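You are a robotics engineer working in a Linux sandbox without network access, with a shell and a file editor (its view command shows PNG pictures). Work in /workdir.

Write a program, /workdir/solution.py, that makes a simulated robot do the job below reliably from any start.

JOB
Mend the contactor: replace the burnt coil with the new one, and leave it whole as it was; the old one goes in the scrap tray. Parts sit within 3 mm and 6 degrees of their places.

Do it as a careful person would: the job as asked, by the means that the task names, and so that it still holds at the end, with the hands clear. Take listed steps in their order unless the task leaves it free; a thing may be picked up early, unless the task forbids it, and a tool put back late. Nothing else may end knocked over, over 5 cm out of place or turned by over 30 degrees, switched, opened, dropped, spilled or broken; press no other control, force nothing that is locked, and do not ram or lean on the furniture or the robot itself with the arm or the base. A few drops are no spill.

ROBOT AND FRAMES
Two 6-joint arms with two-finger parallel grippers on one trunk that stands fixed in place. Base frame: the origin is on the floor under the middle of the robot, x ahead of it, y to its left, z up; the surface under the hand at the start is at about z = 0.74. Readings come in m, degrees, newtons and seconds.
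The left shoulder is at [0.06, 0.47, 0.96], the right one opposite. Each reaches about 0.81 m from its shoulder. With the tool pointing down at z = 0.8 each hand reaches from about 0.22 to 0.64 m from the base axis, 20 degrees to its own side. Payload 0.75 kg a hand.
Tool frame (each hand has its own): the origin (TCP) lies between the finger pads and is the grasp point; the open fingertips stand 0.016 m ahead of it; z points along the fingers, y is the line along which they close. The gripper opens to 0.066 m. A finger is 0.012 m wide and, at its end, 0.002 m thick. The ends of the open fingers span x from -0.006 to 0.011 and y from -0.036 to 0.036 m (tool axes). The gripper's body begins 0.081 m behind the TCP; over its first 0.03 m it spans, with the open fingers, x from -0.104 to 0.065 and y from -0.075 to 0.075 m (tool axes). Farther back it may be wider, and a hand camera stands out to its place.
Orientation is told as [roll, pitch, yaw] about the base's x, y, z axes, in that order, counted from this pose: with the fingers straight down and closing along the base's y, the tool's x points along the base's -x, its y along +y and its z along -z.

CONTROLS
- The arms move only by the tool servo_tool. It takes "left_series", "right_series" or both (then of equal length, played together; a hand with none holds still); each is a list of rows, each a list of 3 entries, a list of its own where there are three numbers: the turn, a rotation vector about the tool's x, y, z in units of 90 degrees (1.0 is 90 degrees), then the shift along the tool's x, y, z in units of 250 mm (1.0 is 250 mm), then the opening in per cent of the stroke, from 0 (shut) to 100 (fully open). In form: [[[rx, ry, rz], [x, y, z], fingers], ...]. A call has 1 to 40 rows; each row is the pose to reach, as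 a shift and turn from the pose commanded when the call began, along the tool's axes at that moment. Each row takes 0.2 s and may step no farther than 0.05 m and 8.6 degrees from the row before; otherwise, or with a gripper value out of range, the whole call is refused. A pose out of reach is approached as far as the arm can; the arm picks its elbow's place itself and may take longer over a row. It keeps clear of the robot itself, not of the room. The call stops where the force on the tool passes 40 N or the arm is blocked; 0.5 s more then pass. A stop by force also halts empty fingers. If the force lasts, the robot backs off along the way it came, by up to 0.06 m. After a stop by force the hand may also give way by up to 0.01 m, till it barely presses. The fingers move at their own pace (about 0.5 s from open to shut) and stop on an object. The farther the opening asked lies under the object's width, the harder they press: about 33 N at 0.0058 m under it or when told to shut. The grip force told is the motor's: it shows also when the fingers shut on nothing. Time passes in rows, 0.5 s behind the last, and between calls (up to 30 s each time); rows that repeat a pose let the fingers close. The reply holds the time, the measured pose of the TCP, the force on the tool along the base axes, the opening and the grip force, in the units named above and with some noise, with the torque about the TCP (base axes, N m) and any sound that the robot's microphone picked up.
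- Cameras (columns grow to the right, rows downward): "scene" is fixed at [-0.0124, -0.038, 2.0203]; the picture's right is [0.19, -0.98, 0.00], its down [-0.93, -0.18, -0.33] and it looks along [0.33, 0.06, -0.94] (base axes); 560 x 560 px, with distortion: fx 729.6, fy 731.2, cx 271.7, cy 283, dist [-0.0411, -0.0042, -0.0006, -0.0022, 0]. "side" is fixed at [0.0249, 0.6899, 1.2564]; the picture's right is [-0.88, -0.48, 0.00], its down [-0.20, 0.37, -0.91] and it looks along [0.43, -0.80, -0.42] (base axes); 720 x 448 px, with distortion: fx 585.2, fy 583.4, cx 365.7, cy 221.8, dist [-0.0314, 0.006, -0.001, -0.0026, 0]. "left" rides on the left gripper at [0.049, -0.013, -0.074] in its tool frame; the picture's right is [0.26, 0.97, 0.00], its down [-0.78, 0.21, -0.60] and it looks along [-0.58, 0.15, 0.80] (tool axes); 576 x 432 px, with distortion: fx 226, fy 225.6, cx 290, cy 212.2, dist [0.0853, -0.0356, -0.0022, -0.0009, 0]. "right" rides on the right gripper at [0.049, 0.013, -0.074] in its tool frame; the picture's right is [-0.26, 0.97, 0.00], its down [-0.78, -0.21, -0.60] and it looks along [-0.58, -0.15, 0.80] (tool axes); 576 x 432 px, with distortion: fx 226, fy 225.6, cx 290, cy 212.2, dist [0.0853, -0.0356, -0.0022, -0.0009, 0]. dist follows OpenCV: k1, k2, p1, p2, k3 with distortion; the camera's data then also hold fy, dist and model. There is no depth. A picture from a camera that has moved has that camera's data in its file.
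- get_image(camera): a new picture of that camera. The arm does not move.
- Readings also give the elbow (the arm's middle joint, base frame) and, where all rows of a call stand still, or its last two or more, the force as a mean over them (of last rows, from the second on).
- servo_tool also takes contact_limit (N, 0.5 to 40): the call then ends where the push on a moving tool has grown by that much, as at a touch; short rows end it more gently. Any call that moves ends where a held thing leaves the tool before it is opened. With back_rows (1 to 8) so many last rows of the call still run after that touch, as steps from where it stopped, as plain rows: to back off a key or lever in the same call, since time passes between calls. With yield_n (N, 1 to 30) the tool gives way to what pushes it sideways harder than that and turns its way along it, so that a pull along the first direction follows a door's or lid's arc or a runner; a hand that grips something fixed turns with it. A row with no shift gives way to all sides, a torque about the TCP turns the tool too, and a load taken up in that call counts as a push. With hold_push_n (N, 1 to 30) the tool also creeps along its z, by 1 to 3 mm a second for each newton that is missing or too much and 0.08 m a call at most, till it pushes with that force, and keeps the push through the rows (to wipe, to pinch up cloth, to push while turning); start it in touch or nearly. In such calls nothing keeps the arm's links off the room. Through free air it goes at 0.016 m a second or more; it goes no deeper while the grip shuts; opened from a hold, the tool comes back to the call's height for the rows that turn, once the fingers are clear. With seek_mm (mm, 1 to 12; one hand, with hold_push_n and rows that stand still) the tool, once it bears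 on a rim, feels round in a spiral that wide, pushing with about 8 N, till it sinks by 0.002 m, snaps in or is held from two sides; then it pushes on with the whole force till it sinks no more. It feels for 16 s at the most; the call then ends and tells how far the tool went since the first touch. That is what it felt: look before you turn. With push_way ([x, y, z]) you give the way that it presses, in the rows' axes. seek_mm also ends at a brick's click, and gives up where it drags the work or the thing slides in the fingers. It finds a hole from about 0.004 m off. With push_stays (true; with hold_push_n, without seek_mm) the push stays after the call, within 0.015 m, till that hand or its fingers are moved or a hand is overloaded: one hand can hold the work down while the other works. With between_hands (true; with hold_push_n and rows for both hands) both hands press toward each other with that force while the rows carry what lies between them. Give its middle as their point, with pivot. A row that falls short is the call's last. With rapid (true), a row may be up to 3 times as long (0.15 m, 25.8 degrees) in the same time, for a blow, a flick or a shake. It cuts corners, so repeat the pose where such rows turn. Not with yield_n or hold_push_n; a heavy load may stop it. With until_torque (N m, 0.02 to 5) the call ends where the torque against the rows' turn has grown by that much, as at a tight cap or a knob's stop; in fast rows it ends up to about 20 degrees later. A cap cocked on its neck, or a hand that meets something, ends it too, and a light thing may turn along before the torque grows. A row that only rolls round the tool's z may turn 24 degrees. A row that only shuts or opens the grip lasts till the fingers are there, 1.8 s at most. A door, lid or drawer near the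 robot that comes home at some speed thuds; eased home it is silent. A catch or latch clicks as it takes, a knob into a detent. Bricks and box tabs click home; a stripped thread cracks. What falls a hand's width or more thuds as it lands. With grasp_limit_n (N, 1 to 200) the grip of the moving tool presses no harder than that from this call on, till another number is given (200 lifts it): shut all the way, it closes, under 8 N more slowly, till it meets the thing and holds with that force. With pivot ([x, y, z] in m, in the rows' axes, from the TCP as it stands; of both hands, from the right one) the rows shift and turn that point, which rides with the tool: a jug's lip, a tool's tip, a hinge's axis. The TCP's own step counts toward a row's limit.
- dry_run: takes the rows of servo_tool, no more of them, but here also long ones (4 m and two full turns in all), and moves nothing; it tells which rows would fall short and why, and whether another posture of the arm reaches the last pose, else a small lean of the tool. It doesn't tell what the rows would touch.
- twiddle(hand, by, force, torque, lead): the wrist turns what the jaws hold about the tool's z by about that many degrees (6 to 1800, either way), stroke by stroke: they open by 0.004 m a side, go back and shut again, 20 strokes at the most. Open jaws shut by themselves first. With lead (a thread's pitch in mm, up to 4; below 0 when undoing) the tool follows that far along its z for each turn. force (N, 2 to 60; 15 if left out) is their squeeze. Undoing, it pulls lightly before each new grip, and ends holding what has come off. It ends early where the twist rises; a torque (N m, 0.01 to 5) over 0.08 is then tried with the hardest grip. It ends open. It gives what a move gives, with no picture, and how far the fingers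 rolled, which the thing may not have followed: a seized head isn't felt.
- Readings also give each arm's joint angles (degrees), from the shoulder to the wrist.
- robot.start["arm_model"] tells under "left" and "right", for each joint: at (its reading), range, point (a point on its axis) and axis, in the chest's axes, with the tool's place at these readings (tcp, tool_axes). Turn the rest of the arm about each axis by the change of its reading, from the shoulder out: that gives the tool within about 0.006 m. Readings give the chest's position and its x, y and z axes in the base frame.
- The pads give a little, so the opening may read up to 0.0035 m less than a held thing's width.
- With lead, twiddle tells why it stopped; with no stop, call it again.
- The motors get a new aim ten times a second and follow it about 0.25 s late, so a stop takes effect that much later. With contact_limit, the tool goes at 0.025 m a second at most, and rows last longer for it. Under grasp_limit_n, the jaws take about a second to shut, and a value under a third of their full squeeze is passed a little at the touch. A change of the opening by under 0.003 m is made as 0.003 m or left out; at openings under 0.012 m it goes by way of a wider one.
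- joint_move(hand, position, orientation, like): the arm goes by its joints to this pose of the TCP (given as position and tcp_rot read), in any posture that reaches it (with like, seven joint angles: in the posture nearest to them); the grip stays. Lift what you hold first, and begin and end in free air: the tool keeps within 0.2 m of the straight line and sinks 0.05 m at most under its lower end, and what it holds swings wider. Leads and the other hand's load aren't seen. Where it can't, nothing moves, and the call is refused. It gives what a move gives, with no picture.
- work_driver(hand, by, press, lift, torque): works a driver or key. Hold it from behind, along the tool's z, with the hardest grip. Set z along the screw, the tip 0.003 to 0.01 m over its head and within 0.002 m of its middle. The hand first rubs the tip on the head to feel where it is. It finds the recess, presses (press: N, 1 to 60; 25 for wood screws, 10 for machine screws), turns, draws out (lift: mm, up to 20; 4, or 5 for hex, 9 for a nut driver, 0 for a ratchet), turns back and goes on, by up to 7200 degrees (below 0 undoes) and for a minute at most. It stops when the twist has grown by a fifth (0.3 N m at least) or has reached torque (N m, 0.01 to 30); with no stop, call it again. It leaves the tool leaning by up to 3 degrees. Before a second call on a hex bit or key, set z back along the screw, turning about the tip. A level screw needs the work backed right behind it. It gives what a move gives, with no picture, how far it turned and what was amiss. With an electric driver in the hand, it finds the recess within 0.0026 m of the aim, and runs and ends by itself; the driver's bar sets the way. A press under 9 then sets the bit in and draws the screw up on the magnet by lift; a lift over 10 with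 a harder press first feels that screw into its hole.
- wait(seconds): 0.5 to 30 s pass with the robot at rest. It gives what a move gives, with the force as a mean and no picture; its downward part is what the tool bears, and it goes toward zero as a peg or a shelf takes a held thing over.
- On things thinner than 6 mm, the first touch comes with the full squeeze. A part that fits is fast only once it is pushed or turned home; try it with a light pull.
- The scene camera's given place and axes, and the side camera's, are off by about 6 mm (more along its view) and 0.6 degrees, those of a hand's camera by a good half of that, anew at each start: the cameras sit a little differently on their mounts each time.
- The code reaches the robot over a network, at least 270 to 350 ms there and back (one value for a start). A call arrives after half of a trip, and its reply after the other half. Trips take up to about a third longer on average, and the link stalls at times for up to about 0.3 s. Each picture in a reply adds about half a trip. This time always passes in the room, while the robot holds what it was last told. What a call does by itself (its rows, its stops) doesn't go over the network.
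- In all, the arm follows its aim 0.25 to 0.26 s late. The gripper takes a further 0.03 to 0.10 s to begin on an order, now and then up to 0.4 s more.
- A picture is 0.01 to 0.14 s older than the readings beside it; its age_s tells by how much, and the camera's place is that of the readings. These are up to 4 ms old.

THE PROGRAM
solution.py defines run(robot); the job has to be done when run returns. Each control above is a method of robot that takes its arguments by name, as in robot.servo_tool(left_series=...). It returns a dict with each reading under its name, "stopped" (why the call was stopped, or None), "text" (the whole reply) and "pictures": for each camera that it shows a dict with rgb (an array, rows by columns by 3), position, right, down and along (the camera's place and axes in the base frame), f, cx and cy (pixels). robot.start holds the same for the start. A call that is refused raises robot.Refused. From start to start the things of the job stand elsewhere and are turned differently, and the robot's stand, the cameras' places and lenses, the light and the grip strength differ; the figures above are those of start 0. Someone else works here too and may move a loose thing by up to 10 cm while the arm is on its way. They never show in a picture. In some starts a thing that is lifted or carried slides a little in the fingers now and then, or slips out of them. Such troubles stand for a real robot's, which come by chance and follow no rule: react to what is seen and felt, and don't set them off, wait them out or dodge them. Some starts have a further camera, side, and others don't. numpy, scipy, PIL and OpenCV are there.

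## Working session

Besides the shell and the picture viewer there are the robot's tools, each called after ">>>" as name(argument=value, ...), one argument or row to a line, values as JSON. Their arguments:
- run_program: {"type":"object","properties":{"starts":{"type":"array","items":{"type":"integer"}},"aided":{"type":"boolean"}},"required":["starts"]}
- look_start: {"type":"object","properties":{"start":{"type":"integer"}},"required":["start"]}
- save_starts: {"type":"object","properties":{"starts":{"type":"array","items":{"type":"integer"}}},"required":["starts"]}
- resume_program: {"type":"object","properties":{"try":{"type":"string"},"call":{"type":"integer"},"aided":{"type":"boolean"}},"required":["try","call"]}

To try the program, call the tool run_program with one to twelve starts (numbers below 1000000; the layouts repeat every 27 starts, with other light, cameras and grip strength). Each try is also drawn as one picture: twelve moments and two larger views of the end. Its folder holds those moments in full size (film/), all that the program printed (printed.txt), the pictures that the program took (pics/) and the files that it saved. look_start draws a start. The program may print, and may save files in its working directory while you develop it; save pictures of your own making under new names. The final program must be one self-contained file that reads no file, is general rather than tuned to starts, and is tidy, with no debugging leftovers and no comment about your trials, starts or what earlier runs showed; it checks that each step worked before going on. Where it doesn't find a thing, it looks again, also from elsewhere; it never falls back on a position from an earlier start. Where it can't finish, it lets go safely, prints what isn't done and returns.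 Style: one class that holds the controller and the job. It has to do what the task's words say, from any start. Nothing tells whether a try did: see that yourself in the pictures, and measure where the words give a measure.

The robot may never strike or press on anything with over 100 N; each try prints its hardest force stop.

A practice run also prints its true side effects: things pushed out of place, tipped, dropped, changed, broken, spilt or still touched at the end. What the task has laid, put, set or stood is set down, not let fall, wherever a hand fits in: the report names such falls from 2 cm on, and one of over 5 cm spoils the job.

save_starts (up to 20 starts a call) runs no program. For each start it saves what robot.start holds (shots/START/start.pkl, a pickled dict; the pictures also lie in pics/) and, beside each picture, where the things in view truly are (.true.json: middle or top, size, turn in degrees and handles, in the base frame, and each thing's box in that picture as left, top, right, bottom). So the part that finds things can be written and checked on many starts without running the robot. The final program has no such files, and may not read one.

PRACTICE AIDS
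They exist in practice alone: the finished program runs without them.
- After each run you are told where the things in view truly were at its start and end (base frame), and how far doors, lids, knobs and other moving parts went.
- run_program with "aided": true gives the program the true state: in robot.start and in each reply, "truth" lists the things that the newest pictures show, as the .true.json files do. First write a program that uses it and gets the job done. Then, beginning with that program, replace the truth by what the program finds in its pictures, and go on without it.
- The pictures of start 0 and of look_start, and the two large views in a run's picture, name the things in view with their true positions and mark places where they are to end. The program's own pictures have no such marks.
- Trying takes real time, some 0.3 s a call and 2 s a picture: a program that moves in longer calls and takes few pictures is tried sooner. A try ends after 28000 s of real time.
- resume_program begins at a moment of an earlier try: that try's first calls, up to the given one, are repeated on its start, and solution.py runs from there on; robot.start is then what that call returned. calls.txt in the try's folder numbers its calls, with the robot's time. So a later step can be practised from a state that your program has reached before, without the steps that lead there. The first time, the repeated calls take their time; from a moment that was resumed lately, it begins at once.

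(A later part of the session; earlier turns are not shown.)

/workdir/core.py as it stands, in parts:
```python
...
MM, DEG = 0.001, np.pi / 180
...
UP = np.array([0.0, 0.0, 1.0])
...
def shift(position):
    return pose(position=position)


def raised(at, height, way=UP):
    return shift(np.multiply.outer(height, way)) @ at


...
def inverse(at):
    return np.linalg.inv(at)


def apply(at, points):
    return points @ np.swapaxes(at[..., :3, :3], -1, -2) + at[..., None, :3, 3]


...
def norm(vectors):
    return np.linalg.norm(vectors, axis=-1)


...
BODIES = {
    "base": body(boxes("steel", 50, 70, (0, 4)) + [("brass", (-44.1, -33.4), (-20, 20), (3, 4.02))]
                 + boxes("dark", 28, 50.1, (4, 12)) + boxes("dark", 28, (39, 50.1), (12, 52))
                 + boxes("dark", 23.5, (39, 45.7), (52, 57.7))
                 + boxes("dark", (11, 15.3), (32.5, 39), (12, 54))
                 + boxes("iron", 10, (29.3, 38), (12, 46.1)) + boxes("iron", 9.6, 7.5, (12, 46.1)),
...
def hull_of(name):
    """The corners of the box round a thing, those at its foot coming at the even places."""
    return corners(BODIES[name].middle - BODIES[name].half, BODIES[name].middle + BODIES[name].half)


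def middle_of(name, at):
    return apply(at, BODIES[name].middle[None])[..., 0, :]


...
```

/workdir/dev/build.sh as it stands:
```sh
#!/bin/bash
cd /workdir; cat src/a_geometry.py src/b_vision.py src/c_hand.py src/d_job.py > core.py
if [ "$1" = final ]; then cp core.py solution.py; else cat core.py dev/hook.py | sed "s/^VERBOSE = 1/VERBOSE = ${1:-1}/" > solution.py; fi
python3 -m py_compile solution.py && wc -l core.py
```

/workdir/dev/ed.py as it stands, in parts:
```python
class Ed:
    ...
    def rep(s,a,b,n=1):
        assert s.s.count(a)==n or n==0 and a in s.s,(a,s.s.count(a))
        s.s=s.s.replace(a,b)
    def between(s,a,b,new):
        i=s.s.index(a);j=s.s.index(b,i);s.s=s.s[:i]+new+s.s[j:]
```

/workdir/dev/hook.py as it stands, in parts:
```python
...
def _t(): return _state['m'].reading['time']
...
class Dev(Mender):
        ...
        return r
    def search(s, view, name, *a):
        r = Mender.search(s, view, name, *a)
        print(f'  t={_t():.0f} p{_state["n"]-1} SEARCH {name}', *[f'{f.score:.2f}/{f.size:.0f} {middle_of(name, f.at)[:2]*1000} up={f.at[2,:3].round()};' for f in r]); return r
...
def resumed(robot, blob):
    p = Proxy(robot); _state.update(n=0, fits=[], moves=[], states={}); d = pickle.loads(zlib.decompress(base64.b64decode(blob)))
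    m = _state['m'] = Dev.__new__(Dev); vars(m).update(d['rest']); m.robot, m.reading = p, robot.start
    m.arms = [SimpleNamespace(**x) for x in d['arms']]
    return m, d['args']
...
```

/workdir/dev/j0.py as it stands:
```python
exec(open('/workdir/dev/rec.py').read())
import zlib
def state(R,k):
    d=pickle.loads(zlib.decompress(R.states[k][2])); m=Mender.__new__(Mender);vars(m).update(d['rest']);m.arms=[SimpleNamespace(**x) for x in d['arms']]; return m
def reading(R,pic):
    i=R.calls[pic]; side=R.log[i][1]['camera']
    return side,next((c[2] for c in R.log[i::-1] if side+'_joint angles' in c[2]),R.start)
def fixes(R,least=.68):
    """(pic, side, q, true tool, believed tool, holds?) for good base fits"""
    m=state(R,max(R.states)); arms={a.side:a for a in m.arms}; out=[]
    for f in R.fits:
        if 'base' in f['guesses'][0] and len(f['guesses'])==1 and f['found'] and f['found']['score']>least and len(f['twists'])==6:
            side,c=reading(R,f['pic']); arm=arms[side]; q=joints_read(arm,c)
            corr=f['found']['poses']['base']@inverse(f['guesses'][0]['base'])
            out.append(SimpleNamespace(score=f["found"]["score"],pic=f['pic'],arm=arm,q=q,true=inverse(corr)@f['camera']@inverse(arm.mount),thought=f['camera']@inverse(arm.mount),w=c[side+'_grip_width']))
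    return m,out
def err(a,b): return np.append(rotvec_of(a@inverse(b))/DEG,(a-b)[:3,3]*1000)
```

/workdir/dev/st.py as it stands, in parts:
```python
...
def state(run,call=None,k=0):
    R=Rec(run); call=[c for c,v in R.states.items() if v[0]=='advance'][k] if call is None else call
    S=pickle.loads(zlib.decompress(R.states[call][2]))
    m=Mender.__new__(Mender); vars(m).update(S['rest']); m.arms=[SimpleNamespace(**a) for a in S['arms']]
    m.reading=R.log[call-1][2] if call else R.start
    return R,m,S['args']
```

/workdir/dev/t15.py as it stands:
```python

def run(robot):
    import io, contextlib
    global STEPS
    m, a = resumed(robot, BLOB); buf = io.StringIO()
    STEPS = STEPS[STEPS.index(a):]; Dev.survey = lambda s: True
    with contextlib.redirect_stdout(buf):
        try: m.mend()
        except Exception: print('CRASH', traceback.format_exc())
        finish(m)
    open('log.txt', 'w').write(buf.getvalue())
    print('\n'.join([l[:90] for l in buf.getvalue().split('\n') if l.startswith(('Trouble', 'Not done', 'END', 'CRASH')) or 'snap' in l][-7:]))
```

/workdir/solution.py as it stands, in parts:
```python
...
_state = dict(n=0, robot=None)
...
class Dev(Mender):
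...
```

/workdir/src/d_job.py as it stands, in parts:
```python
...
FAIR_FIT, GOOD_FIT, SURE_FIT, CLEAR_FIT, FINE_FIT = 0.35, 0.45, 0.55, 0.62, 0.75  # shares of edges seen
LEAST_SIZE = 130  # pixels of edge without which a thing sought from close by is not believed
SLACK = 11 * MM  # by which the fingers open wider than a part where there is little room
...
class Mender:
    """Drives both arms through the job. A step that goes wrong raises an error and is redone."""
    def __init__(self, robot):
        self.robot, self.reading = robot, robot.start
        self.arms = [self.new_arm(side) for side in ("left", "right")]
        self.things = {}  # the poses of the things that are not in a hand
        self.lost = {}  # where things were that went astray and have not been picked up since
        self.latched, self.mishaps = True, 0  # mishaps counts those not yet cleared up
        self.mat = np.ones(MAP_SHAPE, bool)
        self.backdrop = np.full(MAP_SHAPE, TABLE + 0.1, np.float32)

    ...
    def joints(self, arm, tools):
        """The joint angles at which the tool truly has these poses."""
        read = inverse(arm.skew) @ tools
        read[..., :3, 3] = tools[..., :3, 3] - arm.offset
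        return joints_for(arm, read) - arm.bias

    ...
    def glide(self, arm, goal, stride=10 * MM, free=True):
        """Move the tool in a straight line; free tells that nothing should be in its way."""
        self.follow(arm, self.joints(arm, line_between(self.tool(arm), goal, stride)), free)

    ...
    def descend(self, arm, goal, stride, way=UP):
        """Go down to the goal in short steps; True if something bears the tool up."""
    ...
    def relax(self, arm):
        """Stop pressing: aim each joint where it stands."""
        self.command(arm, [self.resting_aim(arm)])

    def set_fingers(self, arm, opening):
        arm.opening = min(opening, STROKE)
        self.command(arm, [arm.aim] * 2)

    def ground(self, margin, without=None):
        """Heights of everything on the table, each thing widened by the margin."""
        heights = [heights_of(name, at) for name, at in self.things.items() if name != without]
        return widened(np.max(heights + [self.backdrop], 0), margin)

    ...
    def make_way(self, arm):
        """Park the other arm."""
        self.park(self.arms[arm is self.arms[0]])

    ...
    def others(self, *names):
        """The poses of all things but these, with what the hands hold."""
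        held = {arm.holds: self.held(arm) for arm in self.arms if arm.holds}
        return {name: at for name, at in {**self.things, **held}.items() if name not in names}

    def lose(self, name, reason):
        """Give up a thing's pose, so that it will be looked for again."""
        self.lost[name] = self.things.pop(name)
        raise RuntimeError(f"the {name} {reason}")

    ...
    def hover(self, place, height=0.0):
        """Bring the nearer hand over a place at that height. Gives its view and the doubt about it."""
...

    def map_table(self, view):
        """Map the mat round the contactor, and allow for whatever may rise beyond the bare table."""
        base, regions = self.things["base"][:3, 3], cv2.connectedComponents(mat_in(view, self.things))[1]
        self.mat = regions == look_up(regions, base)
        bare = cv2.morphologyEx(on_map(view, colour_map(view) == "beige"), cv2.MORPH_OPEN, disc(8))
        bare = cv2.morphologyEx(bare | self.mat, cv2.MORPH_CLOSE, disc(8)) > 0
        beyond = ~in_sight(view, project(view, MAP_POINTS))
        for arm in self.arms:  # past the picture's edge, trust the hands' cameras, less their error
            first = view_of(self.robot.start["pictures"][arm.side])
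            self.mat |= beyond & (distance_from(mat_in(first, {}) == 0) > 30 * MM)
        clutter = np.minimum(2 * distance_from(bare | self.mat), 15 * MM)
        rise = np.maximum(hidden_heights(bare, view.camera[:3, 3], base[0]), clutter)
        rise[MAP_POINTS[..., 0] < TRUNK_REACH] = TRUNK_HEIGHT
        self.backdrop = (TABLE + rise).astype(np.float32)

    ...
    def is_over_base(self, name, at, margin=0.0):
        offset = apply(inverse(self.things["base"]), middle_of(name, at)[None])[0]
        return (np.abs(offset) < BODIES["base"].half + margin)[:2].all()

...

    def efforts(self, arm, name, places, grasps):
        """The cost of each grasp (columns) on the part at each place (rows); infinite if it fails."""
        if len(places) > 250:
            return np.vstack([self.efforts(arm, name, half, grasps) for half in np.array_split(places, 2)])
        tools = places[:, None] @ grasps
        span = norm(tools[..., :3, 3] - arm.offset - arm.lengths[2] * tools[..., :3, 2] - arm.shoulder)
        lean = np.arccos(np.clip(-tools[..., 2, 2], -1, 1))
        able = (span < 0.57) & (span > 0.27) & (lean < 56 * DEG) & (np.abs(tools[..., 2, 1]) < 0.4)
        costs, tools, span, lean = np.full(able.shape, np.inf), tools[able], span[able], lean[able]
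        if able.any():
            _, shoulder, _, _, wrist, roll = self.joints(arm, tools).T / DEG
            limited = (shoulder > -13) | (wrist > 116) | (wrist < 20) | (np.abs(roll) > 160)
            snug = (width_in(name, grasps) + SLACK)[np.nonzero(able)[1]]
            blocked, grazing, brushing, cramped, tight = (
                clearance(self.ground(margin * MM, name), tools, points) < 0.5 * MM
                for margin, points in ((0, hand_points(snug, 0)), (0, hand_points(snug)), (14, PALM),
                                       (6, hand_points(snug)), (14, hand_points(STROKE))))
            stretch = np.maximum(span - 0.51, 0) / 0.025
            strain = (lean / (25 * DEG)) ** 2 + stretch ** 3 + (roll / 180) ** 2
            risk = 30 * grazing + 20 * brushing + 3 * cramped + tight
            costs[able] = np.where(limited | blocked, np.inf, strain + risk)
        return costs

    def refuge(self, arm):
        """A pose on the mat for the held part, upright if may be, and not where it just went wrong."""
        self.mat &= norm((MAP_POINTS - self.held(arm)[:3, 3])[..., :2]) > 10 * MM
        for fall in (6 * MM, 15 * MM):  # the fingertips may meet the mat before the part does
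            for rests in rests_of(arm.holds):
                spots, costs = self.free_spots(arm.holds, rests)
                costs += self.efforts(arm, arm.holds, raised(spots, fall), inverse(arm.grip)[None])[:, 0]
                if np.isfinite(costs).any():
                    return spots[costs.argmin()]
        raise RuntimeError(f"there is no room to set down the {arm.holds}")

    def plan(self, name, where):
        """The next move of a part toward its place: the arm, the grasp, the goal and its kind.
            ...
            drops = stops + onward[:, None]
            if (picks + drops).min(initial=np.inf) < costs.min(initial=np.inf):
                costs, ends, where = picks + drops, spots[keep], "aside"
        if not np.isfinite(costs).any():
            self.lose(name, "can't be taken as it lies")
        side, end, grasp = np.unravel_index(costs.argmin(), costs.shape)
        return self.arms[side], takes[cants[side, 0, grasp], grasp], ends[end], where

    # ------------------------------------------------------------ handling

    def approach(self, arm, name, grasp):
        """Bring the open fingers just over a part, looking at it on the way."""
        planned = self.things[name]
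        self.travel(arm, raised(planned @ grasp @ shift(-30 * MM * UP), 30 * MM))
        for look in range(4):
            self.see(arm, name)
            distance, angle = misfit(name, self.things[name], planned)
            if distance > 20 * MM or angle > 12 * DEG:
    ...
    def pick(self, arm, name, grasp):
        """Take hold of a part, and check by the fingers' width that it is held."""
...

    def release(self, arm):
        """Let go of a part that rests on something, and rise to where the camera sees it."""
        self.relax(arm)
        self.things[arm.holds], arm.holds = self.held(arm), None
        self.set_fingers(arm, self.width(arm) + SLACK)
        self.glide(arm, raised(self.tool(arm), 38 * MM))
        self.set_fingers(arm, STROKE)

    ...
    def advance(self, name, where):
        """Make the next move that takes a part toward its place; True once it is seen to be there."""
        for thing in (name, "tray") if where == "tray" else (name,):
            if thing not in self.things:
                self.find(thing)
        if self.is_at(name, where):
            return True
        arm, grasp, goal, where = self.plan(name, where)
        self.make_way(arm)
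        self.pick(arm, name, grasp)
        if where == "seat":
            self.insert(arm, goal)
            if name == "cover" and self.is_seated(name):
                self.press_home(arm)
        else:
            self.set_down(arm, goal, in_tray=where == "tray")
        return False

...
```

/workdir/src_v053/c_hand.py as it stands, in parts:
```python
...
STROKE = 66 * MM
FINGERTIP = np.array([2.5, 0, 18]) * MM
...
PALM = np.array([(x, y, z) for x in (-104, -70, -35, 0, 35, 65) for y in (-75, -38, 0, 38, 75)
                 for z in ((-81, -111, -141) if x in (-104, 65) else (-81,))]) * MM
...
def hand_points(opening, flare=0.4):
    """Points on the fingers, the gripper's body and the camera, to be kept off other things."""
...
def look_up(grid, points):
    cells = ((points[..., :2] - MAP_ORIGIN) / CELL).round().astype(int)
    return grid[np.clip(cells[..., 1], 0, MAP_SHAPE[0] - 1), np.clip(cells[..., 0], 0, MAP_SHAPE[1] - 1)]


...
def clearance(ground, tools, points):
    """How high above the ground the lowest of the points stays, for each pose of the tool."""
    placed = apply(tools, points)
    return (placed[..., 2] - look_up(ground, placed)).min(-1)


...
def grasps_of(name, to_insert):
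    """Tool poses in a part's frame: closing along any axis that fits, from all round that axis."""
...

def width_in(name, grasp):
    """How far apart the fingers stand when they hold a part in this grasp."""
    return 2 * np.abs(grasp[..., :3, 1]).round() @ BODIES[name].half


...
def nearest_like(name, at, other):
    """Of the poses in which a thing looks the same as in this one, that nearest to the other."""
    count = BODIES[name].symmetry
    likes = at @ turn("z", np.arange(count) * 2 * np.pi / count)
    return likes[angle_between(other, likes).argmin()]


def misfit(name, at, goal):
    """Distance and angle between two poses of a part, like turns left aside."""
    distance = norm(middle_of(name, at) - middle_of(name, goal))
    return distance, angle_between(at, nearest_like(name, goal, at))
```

```bash
cd /workdir; cp -r src src_v057; python3 - <<'EOF'
exec(open('/workdir/dev/ed.py').read())
with Ed('src/c_hand.py') as e:
    e.rep('''def width_in(name, grasp):''','''def pushes_of(name, at):
    """For each side of a part, the level way to push it and tool poses with the fingertips behind it."""
    hull, tools = apply(at, hull_of(name)), at @ grasps_of(name, False)
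    height = np.ptp(hull[:, 2])
    for axis in np.vstack([at[:3, :3].T, -at[:3, :3].T]):
        if abs(axis[2]) < 0.6:
            way = axis * (1 - UP) / norm(axis[:2])
            back = np.ptp(hull @ way) / 2 + 0.4 * height + 6 * MM  # the fingers widen upward
            tip = hull.mean(0) - back * way + (6 * MM - height / 2) * UP
            yield way, shift(tip - apply(tools, FINGERTIP[None])[:, 0]) @ tools


def width_in(name, grasp):''',1)
with Ed('src/d_job.py') as e:
    e.rep('''        self.latched, self.mishaps = True, 0  # mishaps counts those not yet cleared up
''','''        self.misses = dict.fromkeys(BODIES, 0)  # how often running each part could not be picked up
        self.latched, self.mishaps = True, 0  # mishaps counts those not yet cleared up
''',1)
    e.between('''    def efforts(self, arm, name, places, grasps):''','''    def refuge(self, arm):''','''    def costs(self, arm, tools, openings, without=None):
        """The cost of each tool pose, with the fingers that far open; infinite where it fails."""
        span = norm(tools[..., :3, 3] - arm.offset - arm.lengths[2] * tools[..., :3, 2] - arm.shoulder)
        lean = np.arccos(np.clip(-tools[..., 2, 2], -1, 1))
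        able = (span < 0.57) & (span > 0.27) & (lean < 56 * DEG) & (np.abs(tools[..., 2, 1]) < 0.4)
        costs, tools, span, lean = np.full(able.shape, np.inf), tools[able], span[able], lean[able]
        if able.any():
            _, shoulder, _, _, wrist, roll = self.joints(arm, tools).T / DEG
            limited = (shoulder > -13) | (wrist > 116) | (wrist < 20) | (np.abs(roll) > 160)
            snug = np.broadcast_to(openings, able.shape)[able]
            blocked, grazing, brushing, cramped, tight = (
                clearance(self.ground(margin * MM, without), tools, points) < 0.5 * MM
                for margin, points in ((0, hand_points(snug, 0)), (0, hand_points(snug)), (14, PALM),
                                       (6, hand_points(snug)), (14, hand_points(STROKE))))
            stretch = np.maximum(span - 0.51, 0) / 0.025
            strain = (lean / (25 * DEG)) ** 2 + stretch ** 3 + (roll / 180) ** 2
            risk = 30 * grazing + 20 * brushing + 3 * cramped + tight
            costs[able] = np.where(limited | blocked, np.inf, strain + risk)
        return costs

    def efforts(self, arm, name, places, grasps):
        """The cost of each grasp (columns) on the part at each place (rows)."""
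        return np.vstack([self.costs(arm, some[:, None] @ grasps, width_in(name, grasps) + SLACK, name)
                          for some in np.array_split(places, len(places) // 200 + 1)])

''')
    e.rep('''    # ------------------------------------------------------------ handling
''','''    def plan_shove(self, name):
        """The push that best frees a part: the arm, the tool's pose by the part and the move, or None."""
        at, shape, grasps = self.things[name], BODIES[name], grasps_of(name, False)
        core, best = apply(at, 0.85 * shape.points + 0.15 * shape.middle), (np.inf, None)
        for way, tools in pushes_of(name, at):
            moves = shift(np.outer(np.arange(0, 101, 10) * MM, way))
            hits = (look_up(self.ground(0, name), apply(moves, core)) > core[:, 2].min() + 2 * MM).sum(1)
            moves = moves[np.maximum.accumulate(hits) <= hits[0]][3:]
            takes = np.min([self.efforts(arm, name, moves @ at, grasps) for arm in self.arms], (0, 2))
            for arm in self.arms:
                costs = self.costs(arm, tools, 0) + self.costs(arm, moves[:, None] @ tools, 0, name)
                costs += (3 * takes + 10 * norm(moves[:, :3, 3]))[:, None]
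                if costs.min(initial=np.inf) < best[0]:
                    move, tool = np.unravel_index(costs.argmin(), costs.shape)
                    best = costs.min(), (arm, inverse(at) @ tools[tool], shift(6 * MM * way) @ moves[move])
        return best[1]

    # ------------------------------------------------------------ handling
''',1)
    e.rep('''    def release(self, arm):''','''    def shove(self, name, arm, push, move):
        """Slide a part along the mat with shut fingers; it then has to be looked for."""
        self.make_way(arm)
        self.set_fingers(arm, 0)
        self.approach(arm, name, push)
        goal = self.things[name] @ push
        if self.descend(arm, goal, 6 * MM):
            self.relax(arm)
            goal = raised(self.tool(arm), 3 * MM)
            self.glide(arm, goal)
        self.glide(arm, move @ goal, 6 * MM, free=False)
        self.things[name], self.misses[name] = move @ self.things[name], 0
        self.lose(name, "had to be pushed into the open")

    def release(self, arm):''',1)
    e.rep('''    def map_table(self, view):''','''    def see_neighbours(self, name):
        """Look whether other loose things have been moved up to a part."""
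        view, doubt = self.hover(middle_of(name, self.things[name]))
        for other, at in self.others(name).items():
            for found in [] if self.is_over_base(other, at) else self.search(view, other, doubt)[:1]:
                moved = misfit(other, found.at, at)[0] > 10 * MM
                if moved and found.score > SURE_FIT and found.size > LEAST_SIZE:
                    self.things[other] = nearest_like(other, found.at, at)

    def map_table(self, view):''',1)
    e.rep('''        arm, grasp, goal, where = self.plan(name, where)
        self.make_way(arm)
        self.pick(arm, name, grasp)
''','''        if self.misses[name] and not self.is_over_base(name, self.things[name]):
            self.see_neighbours(name)
            shove = self.misses[name] > 2 and self.plan_shove(name)
            if shove:
                self.shove(name, *shove)
        self.misses[name] += 1
        arm, grasp, goal, where = self.plan(name, where)
        self.make_way(arm)
        self.pick(arm, name, grasp)
        self.misses[name] = 0
''',1)
with Ed('dev/hook.py') as e:
    e.rep('''    def search(s, view, name, *a):''','''    def plan_shove(s, name):
        r = Mender.plan_shove(s, name)
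        print(f't={_t():.0f} SHOVE {name}', r and (r[0].side, (s.things[name] @ r[1])[:3, 3] * 1000, (s.things[name] @ r[1])[:3, 2], r[2][:3, 3] * 1000)); return r
    def see_neighbours(s, name):
        old = dict(s.things); Mender.see_neighbours(s, name)
        print(f'  t={_t():.0f} NEIGHBOURS', {k: (s.things[k] - old[k])[:3, 3] * 1000 for k in old if s.things[k] is not old[k]})
    def search(s, view, name, *a):''',1)
    e.rep("vars(m).update(d['rest']); m.robot","m.misses = dict.fromkeys(BODIES, 0); vars(m).update(d['rest']); m.robot",1)
EOF
cat dev/ed.py; sed -n '/def efforts/,/def refuge/p' src/d_job.py; awk 'length>108' src/*.py; dev/build.sh 2
cat > dev/t61.py <<'EOF'
exec(open('/workdir/dev/st.py').read())
R,m,a=state('057_start232',174)
print({k:(v[:3,3]*1000).round() for k,v in m.things.items()})
m.things['cover']=shift([0.055,0.015,0])@m.things['cover']
for name in ('carrier','cover'):
    t=time.time()
    try: r=m.plan(name,'seat'); print('plan ok',r[0].side,r[3])
    except RuntimeError as e: print(e); m.things[name]=m.lost.pop(name)
    print(time.time()-t); t=time.time()
    r=m.plan_shove(name); print(r and (r[0].side,(m.things[name]@r[1])[:3],r[2][:3,3]),time.time()-t)
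EOF
python3 dev/t61.py
```

```text
class Ed:
    def __init__(s,p): s.p='/workdir/'+p; s.s=open(s.p).read()
    def __enter__(s): return s
    def __exit__(s,t,*a):
        if t is None: open(s.p,'w').write(s.s)
    def rep(s,a,b,n=1):
        assert s.s.count(a)==n or n==0 and a in s.s,(a,s.s.count(a))
        s.s=s.s.replace(a,b)
    def between(s,a,b,new):
        i=s.s.index(a);j=s.s.index(b,i);s.s=s.s[:i]+new+s.s[j:]
    def efforts(self, arm, name, places, grasps):
        """The cost of each grasp (columns) on the part at each place (rows)."""
        return np.vstack([self.costs(arm, some[:, None] @ grasps, width_in(name, grasps) + SLACK, name)
                          for some in np.array_split(places, len(places) // 200 + 1)])

    def refuge(self, arm):
        def efforts(places, grasps):
            return np.array([self.efforts(arm, name, places, grasps) for arm in self.arms])

        start, grasps, rests = self.things[name][None], grasps_of(name, where == "seat"), rests_of(name)
        grasps = grasps[np.minimum((start @ grasps)[:, 2, 2], grasps[:, 2, 2]) < -0.5]
        takes = grasps @ CANTS[:, None]
        picks = np.array([efforts(start, some) + cost for some, cost in zip(takes, (0, 15, 15))])
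        cants, picks = picks.argmin(0), picks.min(0)
        ends, end_costs = self.goals(name, where)
        drops = efforts(ends, grasps) + end_costs[:, None]
        if where == "seat":
            drops += 12 * (grasps[:, 2, 2] > -np.cos(32 * DEG))
        costs = picks + drops
        for stands, bearable in ((rests[0], 7), (rests[1:3], np.inf), (rests[3:], np.inf)):
            if costs.min(initial=np.inf) < bearable:
                break
            spots, spot_costs = self.free_spots(name, stands)
            keep = np.argsort(spot_costs + 20 * np.abs(spots[:, 1, 3]))[:1500]
            stops = efforts(spots[keep], grasps)
            onward = (stops + drops.min(1, initial=np.inf)[:, None]).min((0, 2)) + spot_costs[keep] + 3
            drops = stops + onward[:, None]
            if (picks + drops).min(initial=np.inf) < costs.min(initial=np.inf):
                costs, ends, where = picks + drops, spots[keep], "aside"
        if not np.isfinite(costs).any():
            self.lose(name, "can't be taken as it lies")
        side, end, grasp = np.unravel_index(costs.argmin(), costs.shape)
        return self.arms[side], takes[cants[side, 0, grasp], grasp], ends[end], where

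    def plan_shove(self, name):
        """The push that best frees a part: the arm, the tool's pose by the part and the move, or None."""
        at, shape, grasps = self.things[name], BODIES[name], grasps_of(name, False)
        core, best = apply(at, 0.85 * shape.points + 0.15 * shape.middle), (np.inf, None)
        for way, tools in pushes_of(name, at):
            moves = shift(np.outer(np.arange(0, 101, 10) * MM, way))
            hits = (look_up(self.ground(0, name), apply(moves, core)) > core[:, 2].min() + 2 * MM).sum(1)
            moves = moves[np.maximum.accumulate(hits) <= hits[0]][3:]
            takes = np.min([self.efforts(arm, name, moves @ at, grasps) for arm in self.arms], (0, 2))
            for arm in self.arms:
                costs = self.costs(arm, tools, 0) + self.costs(arm, moves[:, None] @ tools, 0, name)
                costs += (3 * takes + 10 * norm(moves[:, :3, 3]))[:, None]
                if costs.min(initial=np.inf) < best[0]:
                    move, tool = np.unravel_index(costs.argmin(), costs.shape)
                    best = costs.min(), (arm, inverse(at) @ tools[tool], shift(6 * MM * way) @ moves[move])
        return best[1]

    # ------------------------------------------------------------ handling

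    def approach(self, arm, name, grasp):
        """Bring the open fingers just over a part, looking at it on the way."""
        planned = self.things[name]
        self.travel(arm, raised(planned @ grasp @ shift(-30 * MM * UP), 30 * MM))
        for look in range(4):
            self.see(arm, name)
            distance, angle = misfit(name, self.things[name], planned)
            if distance > 20 * MM or angle > 12 * DEG:
                raise RuntimeError(f"the {name} does not lie as was thought")
            at = self.things[name]
            goal, way = at @ grasp, way_out(at, grasp)
            gap = (self.tool(arm) - goal)[:3, 3]
            if look and norm(gap - gap[2] * way) < 4 * MM:
                break
            depth = apply(at, hull_of(name))[:, 2].max() - apply(goal, hand_points(STROKE))[:, 2].min()
            self.settle(arm, raised(goal, depth + 7 * MM, way), 3)

    def feel_for_mat(self, arm, name, goal):
        """Fix the tool's height by touch, beside a part too slim to show how far away it is."""
        if self.descend(arm, raised(goal, -25 * MM), 5 * MM):
            self.relax(arm)
            height = clearance(self.ground(0, name), self.tool(arm), hand_points(self.width(arm)))
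            arm.offset = arm.offset - min(height, 8 * MM) * UP
        self.glide(arm, raised(goal, 4 * MM))

    def pick(self, arm, name, grasp):
        """Take hold of a part, and check by the fingers' width that it is held."""
        self.approach(arm, name, grasp)
        goal, way = self.things[name] @ grasp, way_out(self.things[name], grasp)
        if clearance(self.ground(14 * MM, name), goal, hand_points(STROKE)) < 0:
            self.set_fingers(arm, width_in(name, grasp) + SLACK)
        if name == "armature" and name in self.lost and not self.is_over_base(name, self.things[name]):
            self.feel_for_mat(arm, name, goal)
        if self.descend(arm, raised(goal, 1.5 * MM, way), 6 * MM, way) or self.settle(arm, goal, 1.5, 4):
            height = (self.tool(arm) - goal)[2, 3]
            if height > 6 * MM:
                self.lose(name, "does not let the fingers down beside it")
            self.relax(arm)
            self.glide(arm, raised(goal, height + 2 * MM, way))
        self.set_fingers(arm, 0)
        excess, canted = self.width(arm) - width_in(name, grasp) + MM, np.abs(grasp[:3, 1]).max() < 0.99
        if not -3 * MM < excess < (7 if canted else 3) * MM:
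            self.lose(name, "is not between the fingers")
        arm.holds, arm.grip = name, inverse(self.tool(arm)) @ self.things.pop(name)
        self.lost.pop(name, None)
        self.latched &= name != "cover"
        if canted and excess > 2 * MM:
            raise RuntimeError(f"the {name} is wedged askew in the fingers")
        arm.grip = squared(name, arm.grip)

    def shove(self, name, arm, push, move):
        """Slide a part along the mat with shut fingers; it then has to be looked for."""
        self.make_way(arm)
        self.set_fingers(arm, 0)
        self.approach(arm, name, push)
        goal = self.things[name] @ push
        if self.descend(arm, goal, 6 * MM):
            self.relax(arm)
            goal = raised(self.tool(arm), 3 * MM)
            self.glide(arm, goal)
        self.glide(arm, move @ goal, 6 * MM, free=False)
        self.things[name], self.misses[name] = move @ self.things[name], 0
        self.lose(name, "had to be pushed into the open")

    def release(self, arm):
        """Let go of a part that rests on something, and rise to where the camera sees it."""
        self.relax(arm)
        self.things[arm.holds], arm.holds = self.held(arm), None
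        self.set_fingers(arm, self.width(arm) + SLACK)
        self.glide(arm, raised(self.tool(arm), 38 * MM))
        self.set_fingers(arm, STROKE)

    def set_down(self, arm, goal, in_tray=False):
        """Lower the held part until the mat or the tray bears it, let go and look at it."""
        name = arm.holds
        self.travel(arm, goal @ inverse(arm.grip))
        view = self.hand_view(arm)
        self.see_grip(arm, view)
        if in_tray:
            before = self.things["tray"]
            self.see_loose(arm, view, "tray")
            goal = self.things["tray"] @ inverse(before) @ goal
        tool = goal @ inverse(arm.grip)
        self.settle(arm, raised(tool, 8 * MM), 4)
        if not self.descend(arm, raised(tool, -24 * MM), 4 * MM):
            raise RuntimeError(f"nothing bears the {name}")
        self.release(arm)
        arm.offset = arm.offset + (middle_of(name, goal) - middle_of(name, self.things[name])) * UP
        self.things[name] = goal
        self.see_loose(arm, self.hand_view(arm), name)

    def abandon(self, arm):
        """Lay the held part on whatever is beneath it."""
        name, tool = arm.holds, self.tool(arm)
        self.descend(arm, raised(tool, TABLE - 20 * MM - tool[2, 3]), 6 * MM)
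        self.release(arm)
        self.lose(name, "had to be let go")

    def line_up(self, arm, seat):
        """Look and correct until the shoulder alone lowers the held part into its guides."""
        name, shape = arm.holds, BODIES[arm.holds]
        foot, rim = hull_of(name)[::2], raised(seat, shape.rim - shape.seat)
        for look in range(5):
            view = self.hand_view(arm)
            if not self.see_grip(arm, view, 0.1 if name == "armature" else 0):
                raise RuntimeError(f"the {name} can't be made out in the hand")
            self.see_base(arm, view)
            gap = (self.held(arm) - rim)[2, 3]
            miss = apply(inverse(rim) @ self.swung(arm, self.tool(arm), -gap) @ arm.grip, foot) - foot
            aligned = np.abs(miss[:, :2]).max() < (0.6 + 0.25 * look) * MM and np.ptp(miss[:, 2]) < 3 * MM
            if aligned and gap < 9 * MM:
                break
            over = self.swung(arm, rim @ inverse(arm.grip), gap if 3 * MM < gap < 7 * MM else 5 * MM)
            self.settle(arm, over, 1.2 if gap < 10 * MM else 2, tries=4)
        entered = self.swung(arm, self.tool(arm), (rim - self.held(arm))[2, 3] - 4 * MM)
        self.follow(arm, [self.joints(arm, entered)], free=False)

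    def sink(self, arm, seat):
        """Lower the held part, circling under light pressure where it lands on a rim; True if home."""
        shape, tool = BODIES[arm.holds], seat @ inverse(arm.grip)
        circle = turn("z", np.arange(12) * np.pi / 6)[:, :3, 0]
        height = (self.tool(arm) - tool)[2, 3]
        landed = height > shape.rim - shape.seat - 2.5 * MM
        for radius, leeway in np.array([(1.5, 3), (1.8, 4), (2.4, 4), (2.7, 4)]) * MM:
            if landed:
                self.relax(arm)
                ring = shift(radius * circle) @ raised(tool, height - 4.5 * MM)
                self.follow(arm, self.joints(arm, ring), free=False)
            self.descend(arm, raised(tool, -8 * MM), 4.5 * MM)
            height = (self.tool(arm) - tool)[2, 3]
            landed = height > leeway
            if not landed:
                return True
        return False

    def insert(self, arm, seat):
        """Put the held part into its seat, let go and look at it."""
        name, shape = arm.holds, BODIES[arm.holds]
        self.glide(arm, raised(self.tool(arm), 20 * MM))
        self.see_grip(arm, self.hand_view(arm))
        self.travel(arm, seat @ inverse(arm.grip))
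        for _ in range(3):
            self.line_up(arm, seat)
            if self.sink(arm, seat):
                self.release(arm)
                self.see_seated(arm, name)
                return
            self.relax(arm)
            self.glide(arm, raised(seat @ inverse(arm.grip), shape.rim - shape.seat + 12 * MM), 6 * MM)
        raise RuntimeError(f"the {name} does not go in")

    def press_home(self, arm):
        """Push on the middle of the cover with shut fingers until it is heard to snap in."""
        over = self.tool(arm)
        top = apply(self.things["cover"], 2 * BODIES["cover"].middle[None])
        touching = shift((top - apply(over, FINGERTIP[None]))[0]) @ over
        self.set_fingers(arm, 0)
        self.settle(arm, raised(touching, 7 * MM), 4)
        for depth in np.arange(3, 46, 3) * MM:
            if not self.latched and self.push(arm) < 31:
                strayed = (self.tool(arm) - touching)[:3, 3] * (1 - UP)
                self.glide(arm, shift(-depth * UP - strayed) @ touching, 4 * MM, free=False)
        self.relax(arm)
        self.glide(arm, over)
        self.set_fingers(arm, STROKE)
        if not self.latched:
            raise RuntimeError("the cover does not snap in")

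    # ------------------------------------------------------------ the whole

    def advance(self, name, where):
        """Make the next move that takes a part toward its place; True once it is seen to be there."""
        for thing in (name, "tray") if where == "tray" else (name,):
            if thing not in self.things:
                self.find(thing)
        if self.is_at(name, where):
            return True
        if self.misses[name] and not self.is_over_base(name, self.things[name]):
            self.see_neighbours(name)
            shove = self.misses[name] > 2 and self.plan_shove(name)
            if shove:
                self.shove(name, *shove)
        self.misses[name] += 1
        arm, grasp, goal, where = self.plan(name, where)
        self.make_way(arm)
        self.pick(arm, name, grasp)
        self.misses[name] = 0
        if where == "seat":
            self.insert(arm, goal)
            if name == "cover" and self.is_seated(name):
                self.press_home(arm)
        else:
            self.set_down(arm, goal, in_tray=where == "tray")
        return False

    def recover(self):
        """Get the hands empty and clear after a step that went wrong."""
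        for arm in self.arms:
            if arm.parked:
                continue
            self.relax(arm)
            if not arm.holds:
                self.set_fingers(arm, self.width(arm) + SLACK)
            if self.tool(arm)[2, 3] < TABLE + 0.12:
                self.glide(arm, raised(self.tool(arm), 30 * MM))
            self.reckon_aim(arm)
            if arm.holds and self.mishaps > 4:
                self.abandon(arm)
            elif arm.holds:
                with suppress(RuntimeError):
                    self.see_grip(arm, self.hand_view(arm))
                self.set_down(arm, self.refuge(arm))
            self.set_fingers(arm, STROKE)
        self.mishaps = 0

    def withdraw(self):
        for arm in self.arms:
            self.park(arm)
        return True

    def persist(self, step, *arguments):
        """Repeat a step until it reports success, clearing up after each mishap; False if in vain."""
        deadline = self.reading["time"] + PATIENCE
        for _ in range(12):
            try:
                if self.mishaps:
                    self.recover()
                if self.reading["time"] > deadline:
                    break
                if step(*arguments):
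                    return True
            except Exception as trouble:  # whatever it is, the hands must end empty and clear
                print(f"Trouble: {trouble}.")
                self.mishaps += 1
        return False

    def mend(self):
        """Take the steps in turn; a part that is out of the contactor does not hold up the rest."""
        undone = list(STEPS)
        for name, where in STEPS if self.persist(self.survey) else ():
            if self.persist(self.advance, name, where):
                undone.remove((name, where))
            elif where == "seat" or self.is_over_base(name, {**self.lost, **self.others()}[name]):
                break
        self.persist(self.withdraw)
        if undone:
            print("Not done:", ", ".join(f"{name} to {where}" for name, where in undone))


def run(robot):
    Mender(robot).mend()
1636 core.py
{'base': array([393.,  57., 740.]), 'tray': array([ 366., -105.,  740.]), 'cover': array([380., 240., 740.]), 'carrier': array([481., 261., 740.]), 'burnt coil': array([ 366., -104.,  744.]), 'new coil': array([393.,  58., 752.]), 'armature': array([393.,  57., 786.])}
the carrier can't be taken as it lies
2.367323875427246
('left', array([[ 0.01, -1.  ,  0.  ,  0.48],
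       [-0.98, -0.01, -0.17,  0.31],
       [ 0.17, -0.  , -0.98,  0.76]]), array([ 0. , -0.1,  0. ])) 0.1951446533203125
plan ok left seat
0.6308269500732422
('left', array([[-0.01,  1.  ,  0.  ,  0.43],
       [ 1.  ,  0.01, -0.09,  0.32],
       [-0.09, -0.  , -1.  ,  0.76]]), array([ 0.  , -0.06,  0.  ])) 0.18967008590698242
```

```bash
cd /workdir; python3 dev/resume.py 057_start232 174 dev/t15.py 2
```

```text
1636 core.py
```

>>> resume_program(
  try="057_start232",
  call=174,
)

```text
start 232: the program ran to its end; ended at 493 s after 131 calls; force stops 0; side effects: none; picture: runs/058_start232/film.png
truly, at the start (base frame, m): new coil middle [0.314, -0.221, 0.755], turned 91.0 degrees; arc cover middle [0.4, 0.045, 0.809], turned -90.0 degrees; burnt coil middle [0.4, 0.045, 0.767], turned -90.0 degrees; scrap tray top [0.373, -0.114, 0.744], turned -84.0 degrees; scrap tray middle [0.373, -0.114, 0.755], turned -84.0 degrees; leaflet middle [0.672, 0.016, 0.873], turned -89.0 degrees; blue plug middle [0.325, -0.371, 0.746], turned -90.0 degrees; brown plug middle [0.285, -0.371, 0.746], turned -90.0 degrees; black plug middle [0.365, -0.383, 0.746], turned -90.0 degrees; green plug middle [0.245, -0.383, 0.746], turned -90.0 degrees; grey plug middle [0.205, -0.395, 0.746], turned -90.0 degrees
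truly, at the end (base frame, m): new coil middle [0.4, 0.046, 0.767], turned -90.0 degrees; arc cover middle [0.4, 0.045, 0.809], turned -90.0 degrees; burnt coil middle [0.371, -0.113, 0.759], turned -175.0 degrees; scrap tray top [0.373, -0.114, 0.744], turned -84.0 degrees; black plug middle [0.365, -0.383, 0.746], turned -90.0 degrees; blue plug middle [0.325, -0.371, 0.746], turned -90.0 degrees; brown plug middle [0.285, -0.371, 0.746], turned -90.0 degrees; green plug middle [0.245, -0.383, 0.746], turned -90.0 degrees; grey plug middle [0.205, -0.395, 0.746], turned -90.0 degrees; wiring chart middle [0.699, -0.47, 0.873], turned -90.0 degrees; scrap tray middle [0.373, -0.114, 0.755], turned -84.0 degrees
Trouble: the carrier does not let the fingers down beside it.
Trouble: the carrier is wedged askew in the fingers.
  t=484 call 127 HEARD snap STOP None F=[7.6, -7.5, 23.9] w=0.0
END t 492.8 calls 131 pics 26 cpu 42
```

```bash
cd /workdir; grep -v '^     mv\|^   fit\|mount' runs/058_start232/log.txt | cut -c1-210
```

```text
t=286 call 0 p0 PLAN carrier->seat left via=seat up=[ 0. -0.  1.]>[0. 0. 1.] from [480.79 261.49 764.16] lean 10 span 0.455 roll 75 to [392.68  57.84 817.16] lean 10 span 0.506 roll 45
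  t=295 descend touch=True e=[ 2.73 -0.25 26.58] F=[-3.9, 5.9, 17.2]
Trouble: the carrier does not let the fingers down beside it.
  t=306 p2 SEARCH carrier 0.62/124 [477.39 261.77] up=[0. 0. 1.]; 0.61/124 [477.3  261.84] up=[0. 0. 1.];
  t=311 p3 SEARCH carrier 0.72/309 [478.66 264.9 ] up=[0. 0. 1.]; 0.71/308 [478.67 264.9 ] up=[0. 0. 1.]; 0.44/303 [479.4 243.8] up=[0. 0. 1.];
  t=318 p4 SEARCH carrier 0.72/353 [478.36 264.97] up=[0. 0. 1.]; 0.71/352 [478.4  264.98] up=[0. 0. 1.]; 0.71/352 [478.42 264.96] up=[0. 0. 1.];
  t=324 p5 SEARCH tray
  t=324 p5 SEARCH cover 0.60/437 [423.37 268.16] up=[0. 0. 1.]; 0.56/436 [423.41 264.96] up=[0. 0. 1.]; 0.14/177 [611.43 209.63] up=[0. 0. 1.];
  t=324 p5 SEARCH burnt coil 0.08/85 [565.79 349.57] up=[0. 0. 1.]; 0.16/147 [669.44 253.07] up=[0. 0. 1.];
  t=324 NEIGHBOURS {'cover': array([43.37, 28.09, -0.  ])}
t=324 call 18 p6 PLAN carrier->seat left via=seat up=[0. 0. 1.]>[0. 0. 1.] from [484.41 266.1  766.31] lean 10 span 0.508 roll 76 to [398.47  58.27 819.31] lean 10 span 0.548 roll 51
  t=345 descend touch=False e=[ 0.87 -0.71  3.31] F=[-1.6, 0.8, 4.5]
  t=349 grip 33.6 F=[8.6, -2.8, 7.8] skew=[ 0.55 -0.11 -0.05] off=[-6.   10.7   1.14] bias=[ 2.6   0.03 -0.41 -5.08  2.18 -0.28]
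Trouble: the carrier is wedged askew in the fingers.
  t=352 p8 grip moved [-1.04  2.72  0.93] [ 0.18 -0.72  0.04]
  t=363 descend touch=True e=[ 2.2  -0.7  25.01] F=[-2.3, 2.7, 15.2]
  t=373 p11 SEARCH tray
  t=373 p11 SEARCH cover 0.57/204 [423.27 299.72] up=[0. 0. 1.]; 0.23/158 [600.61 140.11] up=[0. 0. 1.];
  t=373 p11 SEARCH burnt coil 0.73/32 [136.39  93.12] up=[0. 0. 1.]; 0.59/32 [134.75 109.89] up=[0. 0. 1.];
  t=373 NEIGHBOURS {'cover': array([-0.11, 31.56,  0.  ])}
t=373 call 51 p12 PLAN carrier->seat left via=seat up=[ 0. -0.  1.]>[0. 0. 1.] from [304.   218.66 764.  ] lean 0 span 0.350 roll -17 to [392.71  54.67 817.  ] lean -0 span 0.535 roll 39
  t=390 descend touch=False e=[-0.29  1.34 -0.74] F=[0.1, -0.3, 6.4]
  t=392 grip 31.2 F=[-0.6, 0.5, 7.0] skew=[0.27 0.29 0.33] off=[-10.3   15.27   4.65] bias=[ 2.58  0.28 -0.05 -5.1   1.62 -0.31]
  t=406 p16 entered [-0.69  2.72  4.75] [0.84 0.39 0.12]
  t=410 descend touch=True e=[ 0.16 -1.56  7.78] F=[0.3, -0.6, 16.4]
  t=410 sunk True [ 0.05 -1.62 -0.23] [-0.12  0.23 -0.12]
  t=415 SEATED? carrier [ 0.11 -2.18  0.34] [-0.    0.   -0.03]
t=415 call 80 p18 PLAN cover->seat left via=seat up=[0. 0. 1.]>[0. 0. 1.] from [423.16 320.8  770.15] lean 5 span 0.386 roll 75 to [392.49  78.25 822.15] lean 5 span 0.504 roll 43
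  t=430 descend touch=False e=[-1.94 -1.27 -0.96] F=[-9.8, 3.9, 4.6]
  t=435 grip 55.2 F=[-2.6, 2.1, 5.8] skew=[-0.17 -0.71 -0.17] off=[-4.91 10.11  4.31] bias=[ 2.6   0.22 -0.02 -5.08  1.65 -0.33]
  t=458 p24 entered [-1.01  0.47  4.39] [0.14 0.16 0.37]
  t=465 descend touch=True e=[ 0.07  0.07 10.52] F=[-16.9, 17.0, 12.2]
  t=465 sunk True [-0.18  0.07  2.52] [-0.    0.32 -0.25]
  t=470 SEATED? cover [ 0.22 -0.28  0.59] [ 0.01 -0.01 -0.3 ]
  t=473 grip 0.0 F=[8.2, -8.0, -4.9] skew=[-0.09  0.08 -0.1 ] off=[-7.84 12.45  6.21] bias=[ 2.62  0.24 -0.   -5.17  1.59 -0.19]
  t=484 call 127 HEARD snap STOP None F=[7.6, -7.5, 23.9] w=0.0
END t 492.8 calls 131 pics 26 cpu 42
```

```bash
cd /workdir; python3 - <<'EOF'
exec(open('/workdir/dev/ed.py').read())
with Ed('src/d_job.py') as e:
    e.rep('''        self.pick(arm, name, grasp)
        self.misses[name] = 0
''','''        self.pick(arm, name, grasp)
''',1)
    e.rep('''        self.lost.pop(name, None)
        self.latched &= name != "cover"
''','''        self.lost.pop(name, None)
        self.misses[name] = 0
        self.latched &= name != "cover"
''',1)
EOF
cat > dev/t62.py <<'EOF'

class Shover(Dev):
    done = set()
    def advance(s, name, where):
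        if where == 'seat' and name not in s.done:
            s.done.add(name); s.misses[name] = 3
        return Dev.advance(s, name, where)
Shover.done = set()
_state['cls'] = Shover
EOF
dev/build.sh 2; cat dev/t62.py >> solution.py
```

```text
1636 core.py
```

>>> run_program(
  starts=[232,219,226],
)

```text
start 232: the program ran to its end; ended at 816 s after 372 calls; force stops 0; side effects: none; picture: runs/059_start232/film.png
truly, at the start (base frame, m): new coil middle [0.314, -0.221, 0.755], turned 91.0 degrees; arc cover middle [0.4, 0.045, 0.809], turned -90.0 degrees; burnt coil middle [0.4, 0.045, 0.767], turned -90.0 degrees; scrap tray top [0.373, -0.114, 0.744], turned -84.0 degrees; scrap tray middle [0.373, -0.114, 0.755], turned -84.0 degrees; leaflet middle [0.672, 0.016, 0.873], turned -89.0 degrees; blue plug middle [0.325, -0.371, 0.746], turned -90.0 degrees; brown plug middle [0.285, -0.371, 0.746], turned -90.0 degrees; black plug middle [0.365, -0.383, 0.746], turned -90.0 degrees; green plug middle [0.245, -0.383, 0.746], turned -90.0 degrees; grey plug middle [0.205, -0.395, 0.746], turned -90.0 degrees
truly, at the end (base frame, m): new coil middle [0.4, 0.046, 0.767], turned -90.0 degrees; iron armature middle [0.309, 0.186, 0.748], turned -89.0 degrees; contact carrier middle [0.488, 0.247, 0.75], turned -90.0 degrees; arc cover middle [0.388, 0.227, 0.757], turned -90.0 degrees; burnt coil middle [0.374, -0.111, 0.759], turned -174.0 degrees; scrap tray top [0.373, -0.114, 0.744], turned -84.0 degrees; black plug middle [0.365, -0.383, 0.746], turned -90.0 degrees; blue plug middle [0.325, -0.371, 0.746], turned -90.0 degrees; brown plug middle [0.285, -0.371, 0.746], turned -90.0 degrees; green plug middle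 [0.245, -0.383, 0.746], turned -90.0 degrees; grey plug middle [0.205, -0.395, 0.746], turned -90.0 degrees; wiring chart middle [0.699, -0.47, 0.873], turned -90.0 degrees; scrap tray middle [0.373, -0.114, 0.755], turned -84.0 degrees
Trouble: the armature is not where it was expected.
Trouble: the armature is not where it was expected.
Trouble: the armature is not where it was expected.
Trouble: the armature is not where it was expected.
Trouble: the armature is not where it was expected.
Not done: armature to seat, carrier to seat, cover to seat
END t 816.2 calls 372 pics 91 cpu 239

start 219: the program ran to its end; ended at 967 s after 461 calls; force stops 1, the hardest at 40 N; side effects: none; picture: runs/059_start219/film.png
truly, at the start (base frame, m): new coil middle [0.299, -0.109, 0.755], turned -146.0 degrees; arc cover middle [0.35, -0.005, 0.809], turned -90.0 degrees; burnt coil middle [0.35, -0.005, 0.767], turned -90.0 degrees; scrap tray top [0.355, -0.22, 0.744], turned -90.0 degrees; scrap tray middle [0.355, -0.22, 0.755], turned -90.0 degrees; leaflet middle [0.572, -0.047, 0.873], turned -79.0 degrees; blue plug middle [0.275, -0.421, 0.746], turned -90.0 degrees; black plug middle [0.315, -0.433, 0.746], turned -90.0 degrees; brown plug middle [0.235, -0.421, 0.746], turned -90.0 degrees; green plug middle [0.195, -0.433, 0.746], turned -90.0 degrees
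truly, at the end (base frame, m): new coil middle [0.35, -0.006, 0.767], turned -90.0 degrees; arc cover middle [0.35, -0.005, 0.809], turned -90.0 degrees; burnt coil middle [0.353, -0.221, 0.759], turned -136.0 degrees; scrap tray top [0.355, -0.22, 0.744], turned -90.0 degrees; black plug middle [0.315, -0.433, 0.746], turned -90.0 degrees; blue plug middle [0.275, -0.421, 0.746], turned -90.0 degrees; brown plug middle [0.235, -0.421, 0.746], turned -90.0 degrees; green plug middle [0.195, -0.433, 0.746], turned -90.0 degrees; grey plug middle [0.155, -0.445, 0.746], turned -90.0 degrees; wiring chart middle [0.649, -0.52, 0.873], turned -90.0 degrees; scrap tray middle [0.355, -0.22, 0.755], turned -90.0 degrees
Trouble: the new coil left the fingers.
Trouble: the armature had to be pushed into the open.
Trouble: the armature is not between the fingers.
Trouble: the carrier had to be pushed into the open.
Trouble: the cover had to be pushed into the open.
  t=958 call 457 HEARD snap STOP None F=[-2.6, 6.5, 17.4] w=0.0
END t 967.2 calls 461 pics 94 cpu 284

start 226: the program ran to its end; ended at 640 s after 347 calls; force stops 0; side effects: none; picture: runs/059_start226/film.png
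truly, at the start (base frame, m): new coil middle [0.329, 0.025, 0.755], turned 70.0 degrees; arc cover middle [0.5, 0.145, 0.809], turned -90.0 degrees; burnt coil middle [0.5, 0.145, 0.767], turned -90.0 degrees; scrap tray top [0.487, 0.009, 0.744], turned -84.0 degrees; scrap tray middle [0.487, 0.009, 0.755], turned -84.0 degrees; brown plug middle [0.385, -0.271, 0.746], turned -90.0 degrees; green plug middle [0.345, -0.283, 0.746], turned -90.0 degrees; blue plug middle [0.425, -0.271, 0.746], turned -90.0 degrees; grey plug middle [0.305, -0.295, 0.746], turned -90.0 degrees; black plug middle [0.465, -0.283, 0.746], turned -90.0 degrees
truly, at the end (base frame, m): new coil middle [0.501, 0.144, 0.767], turned -90.0 degrees; arc cover middle [0.5, 0.145, 0.809], turned -90.0 degrees; burnt coil middle [0.486, 0.007, 0.759], turned -40.0 degrees; scrap tray top [0.487, 0.009, 0.744], turned -84.0 degrees; grey plug middle [0.305, -0.295, 0.746], turned -90.0 degrees; green plug middle [0.345, -0.283, 0.746], turned -90.0 degrees; brown plug middle [0.385, -0.271, 0.746], turned -90.0 degrees; blue plug middle [0.425, -0.271, 0.746], turned -90.0 degrees; black plug middle [0.465, -0.283, 0.746], turned -90.0 degrees
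Trouble: the new coil had to be pushed into the open.
Trouble: the armature had to be pushed into the open.
Trouble: the carrier had to be pushed into the open.
Trouble: the cover had to be pushed into the open.
  t=631 call 343 HEARD snap STOP None F=[-4.7, 3.4, 22.8] w=0.0
END t 639.6 calls 347 pics 66 cpu 143
```

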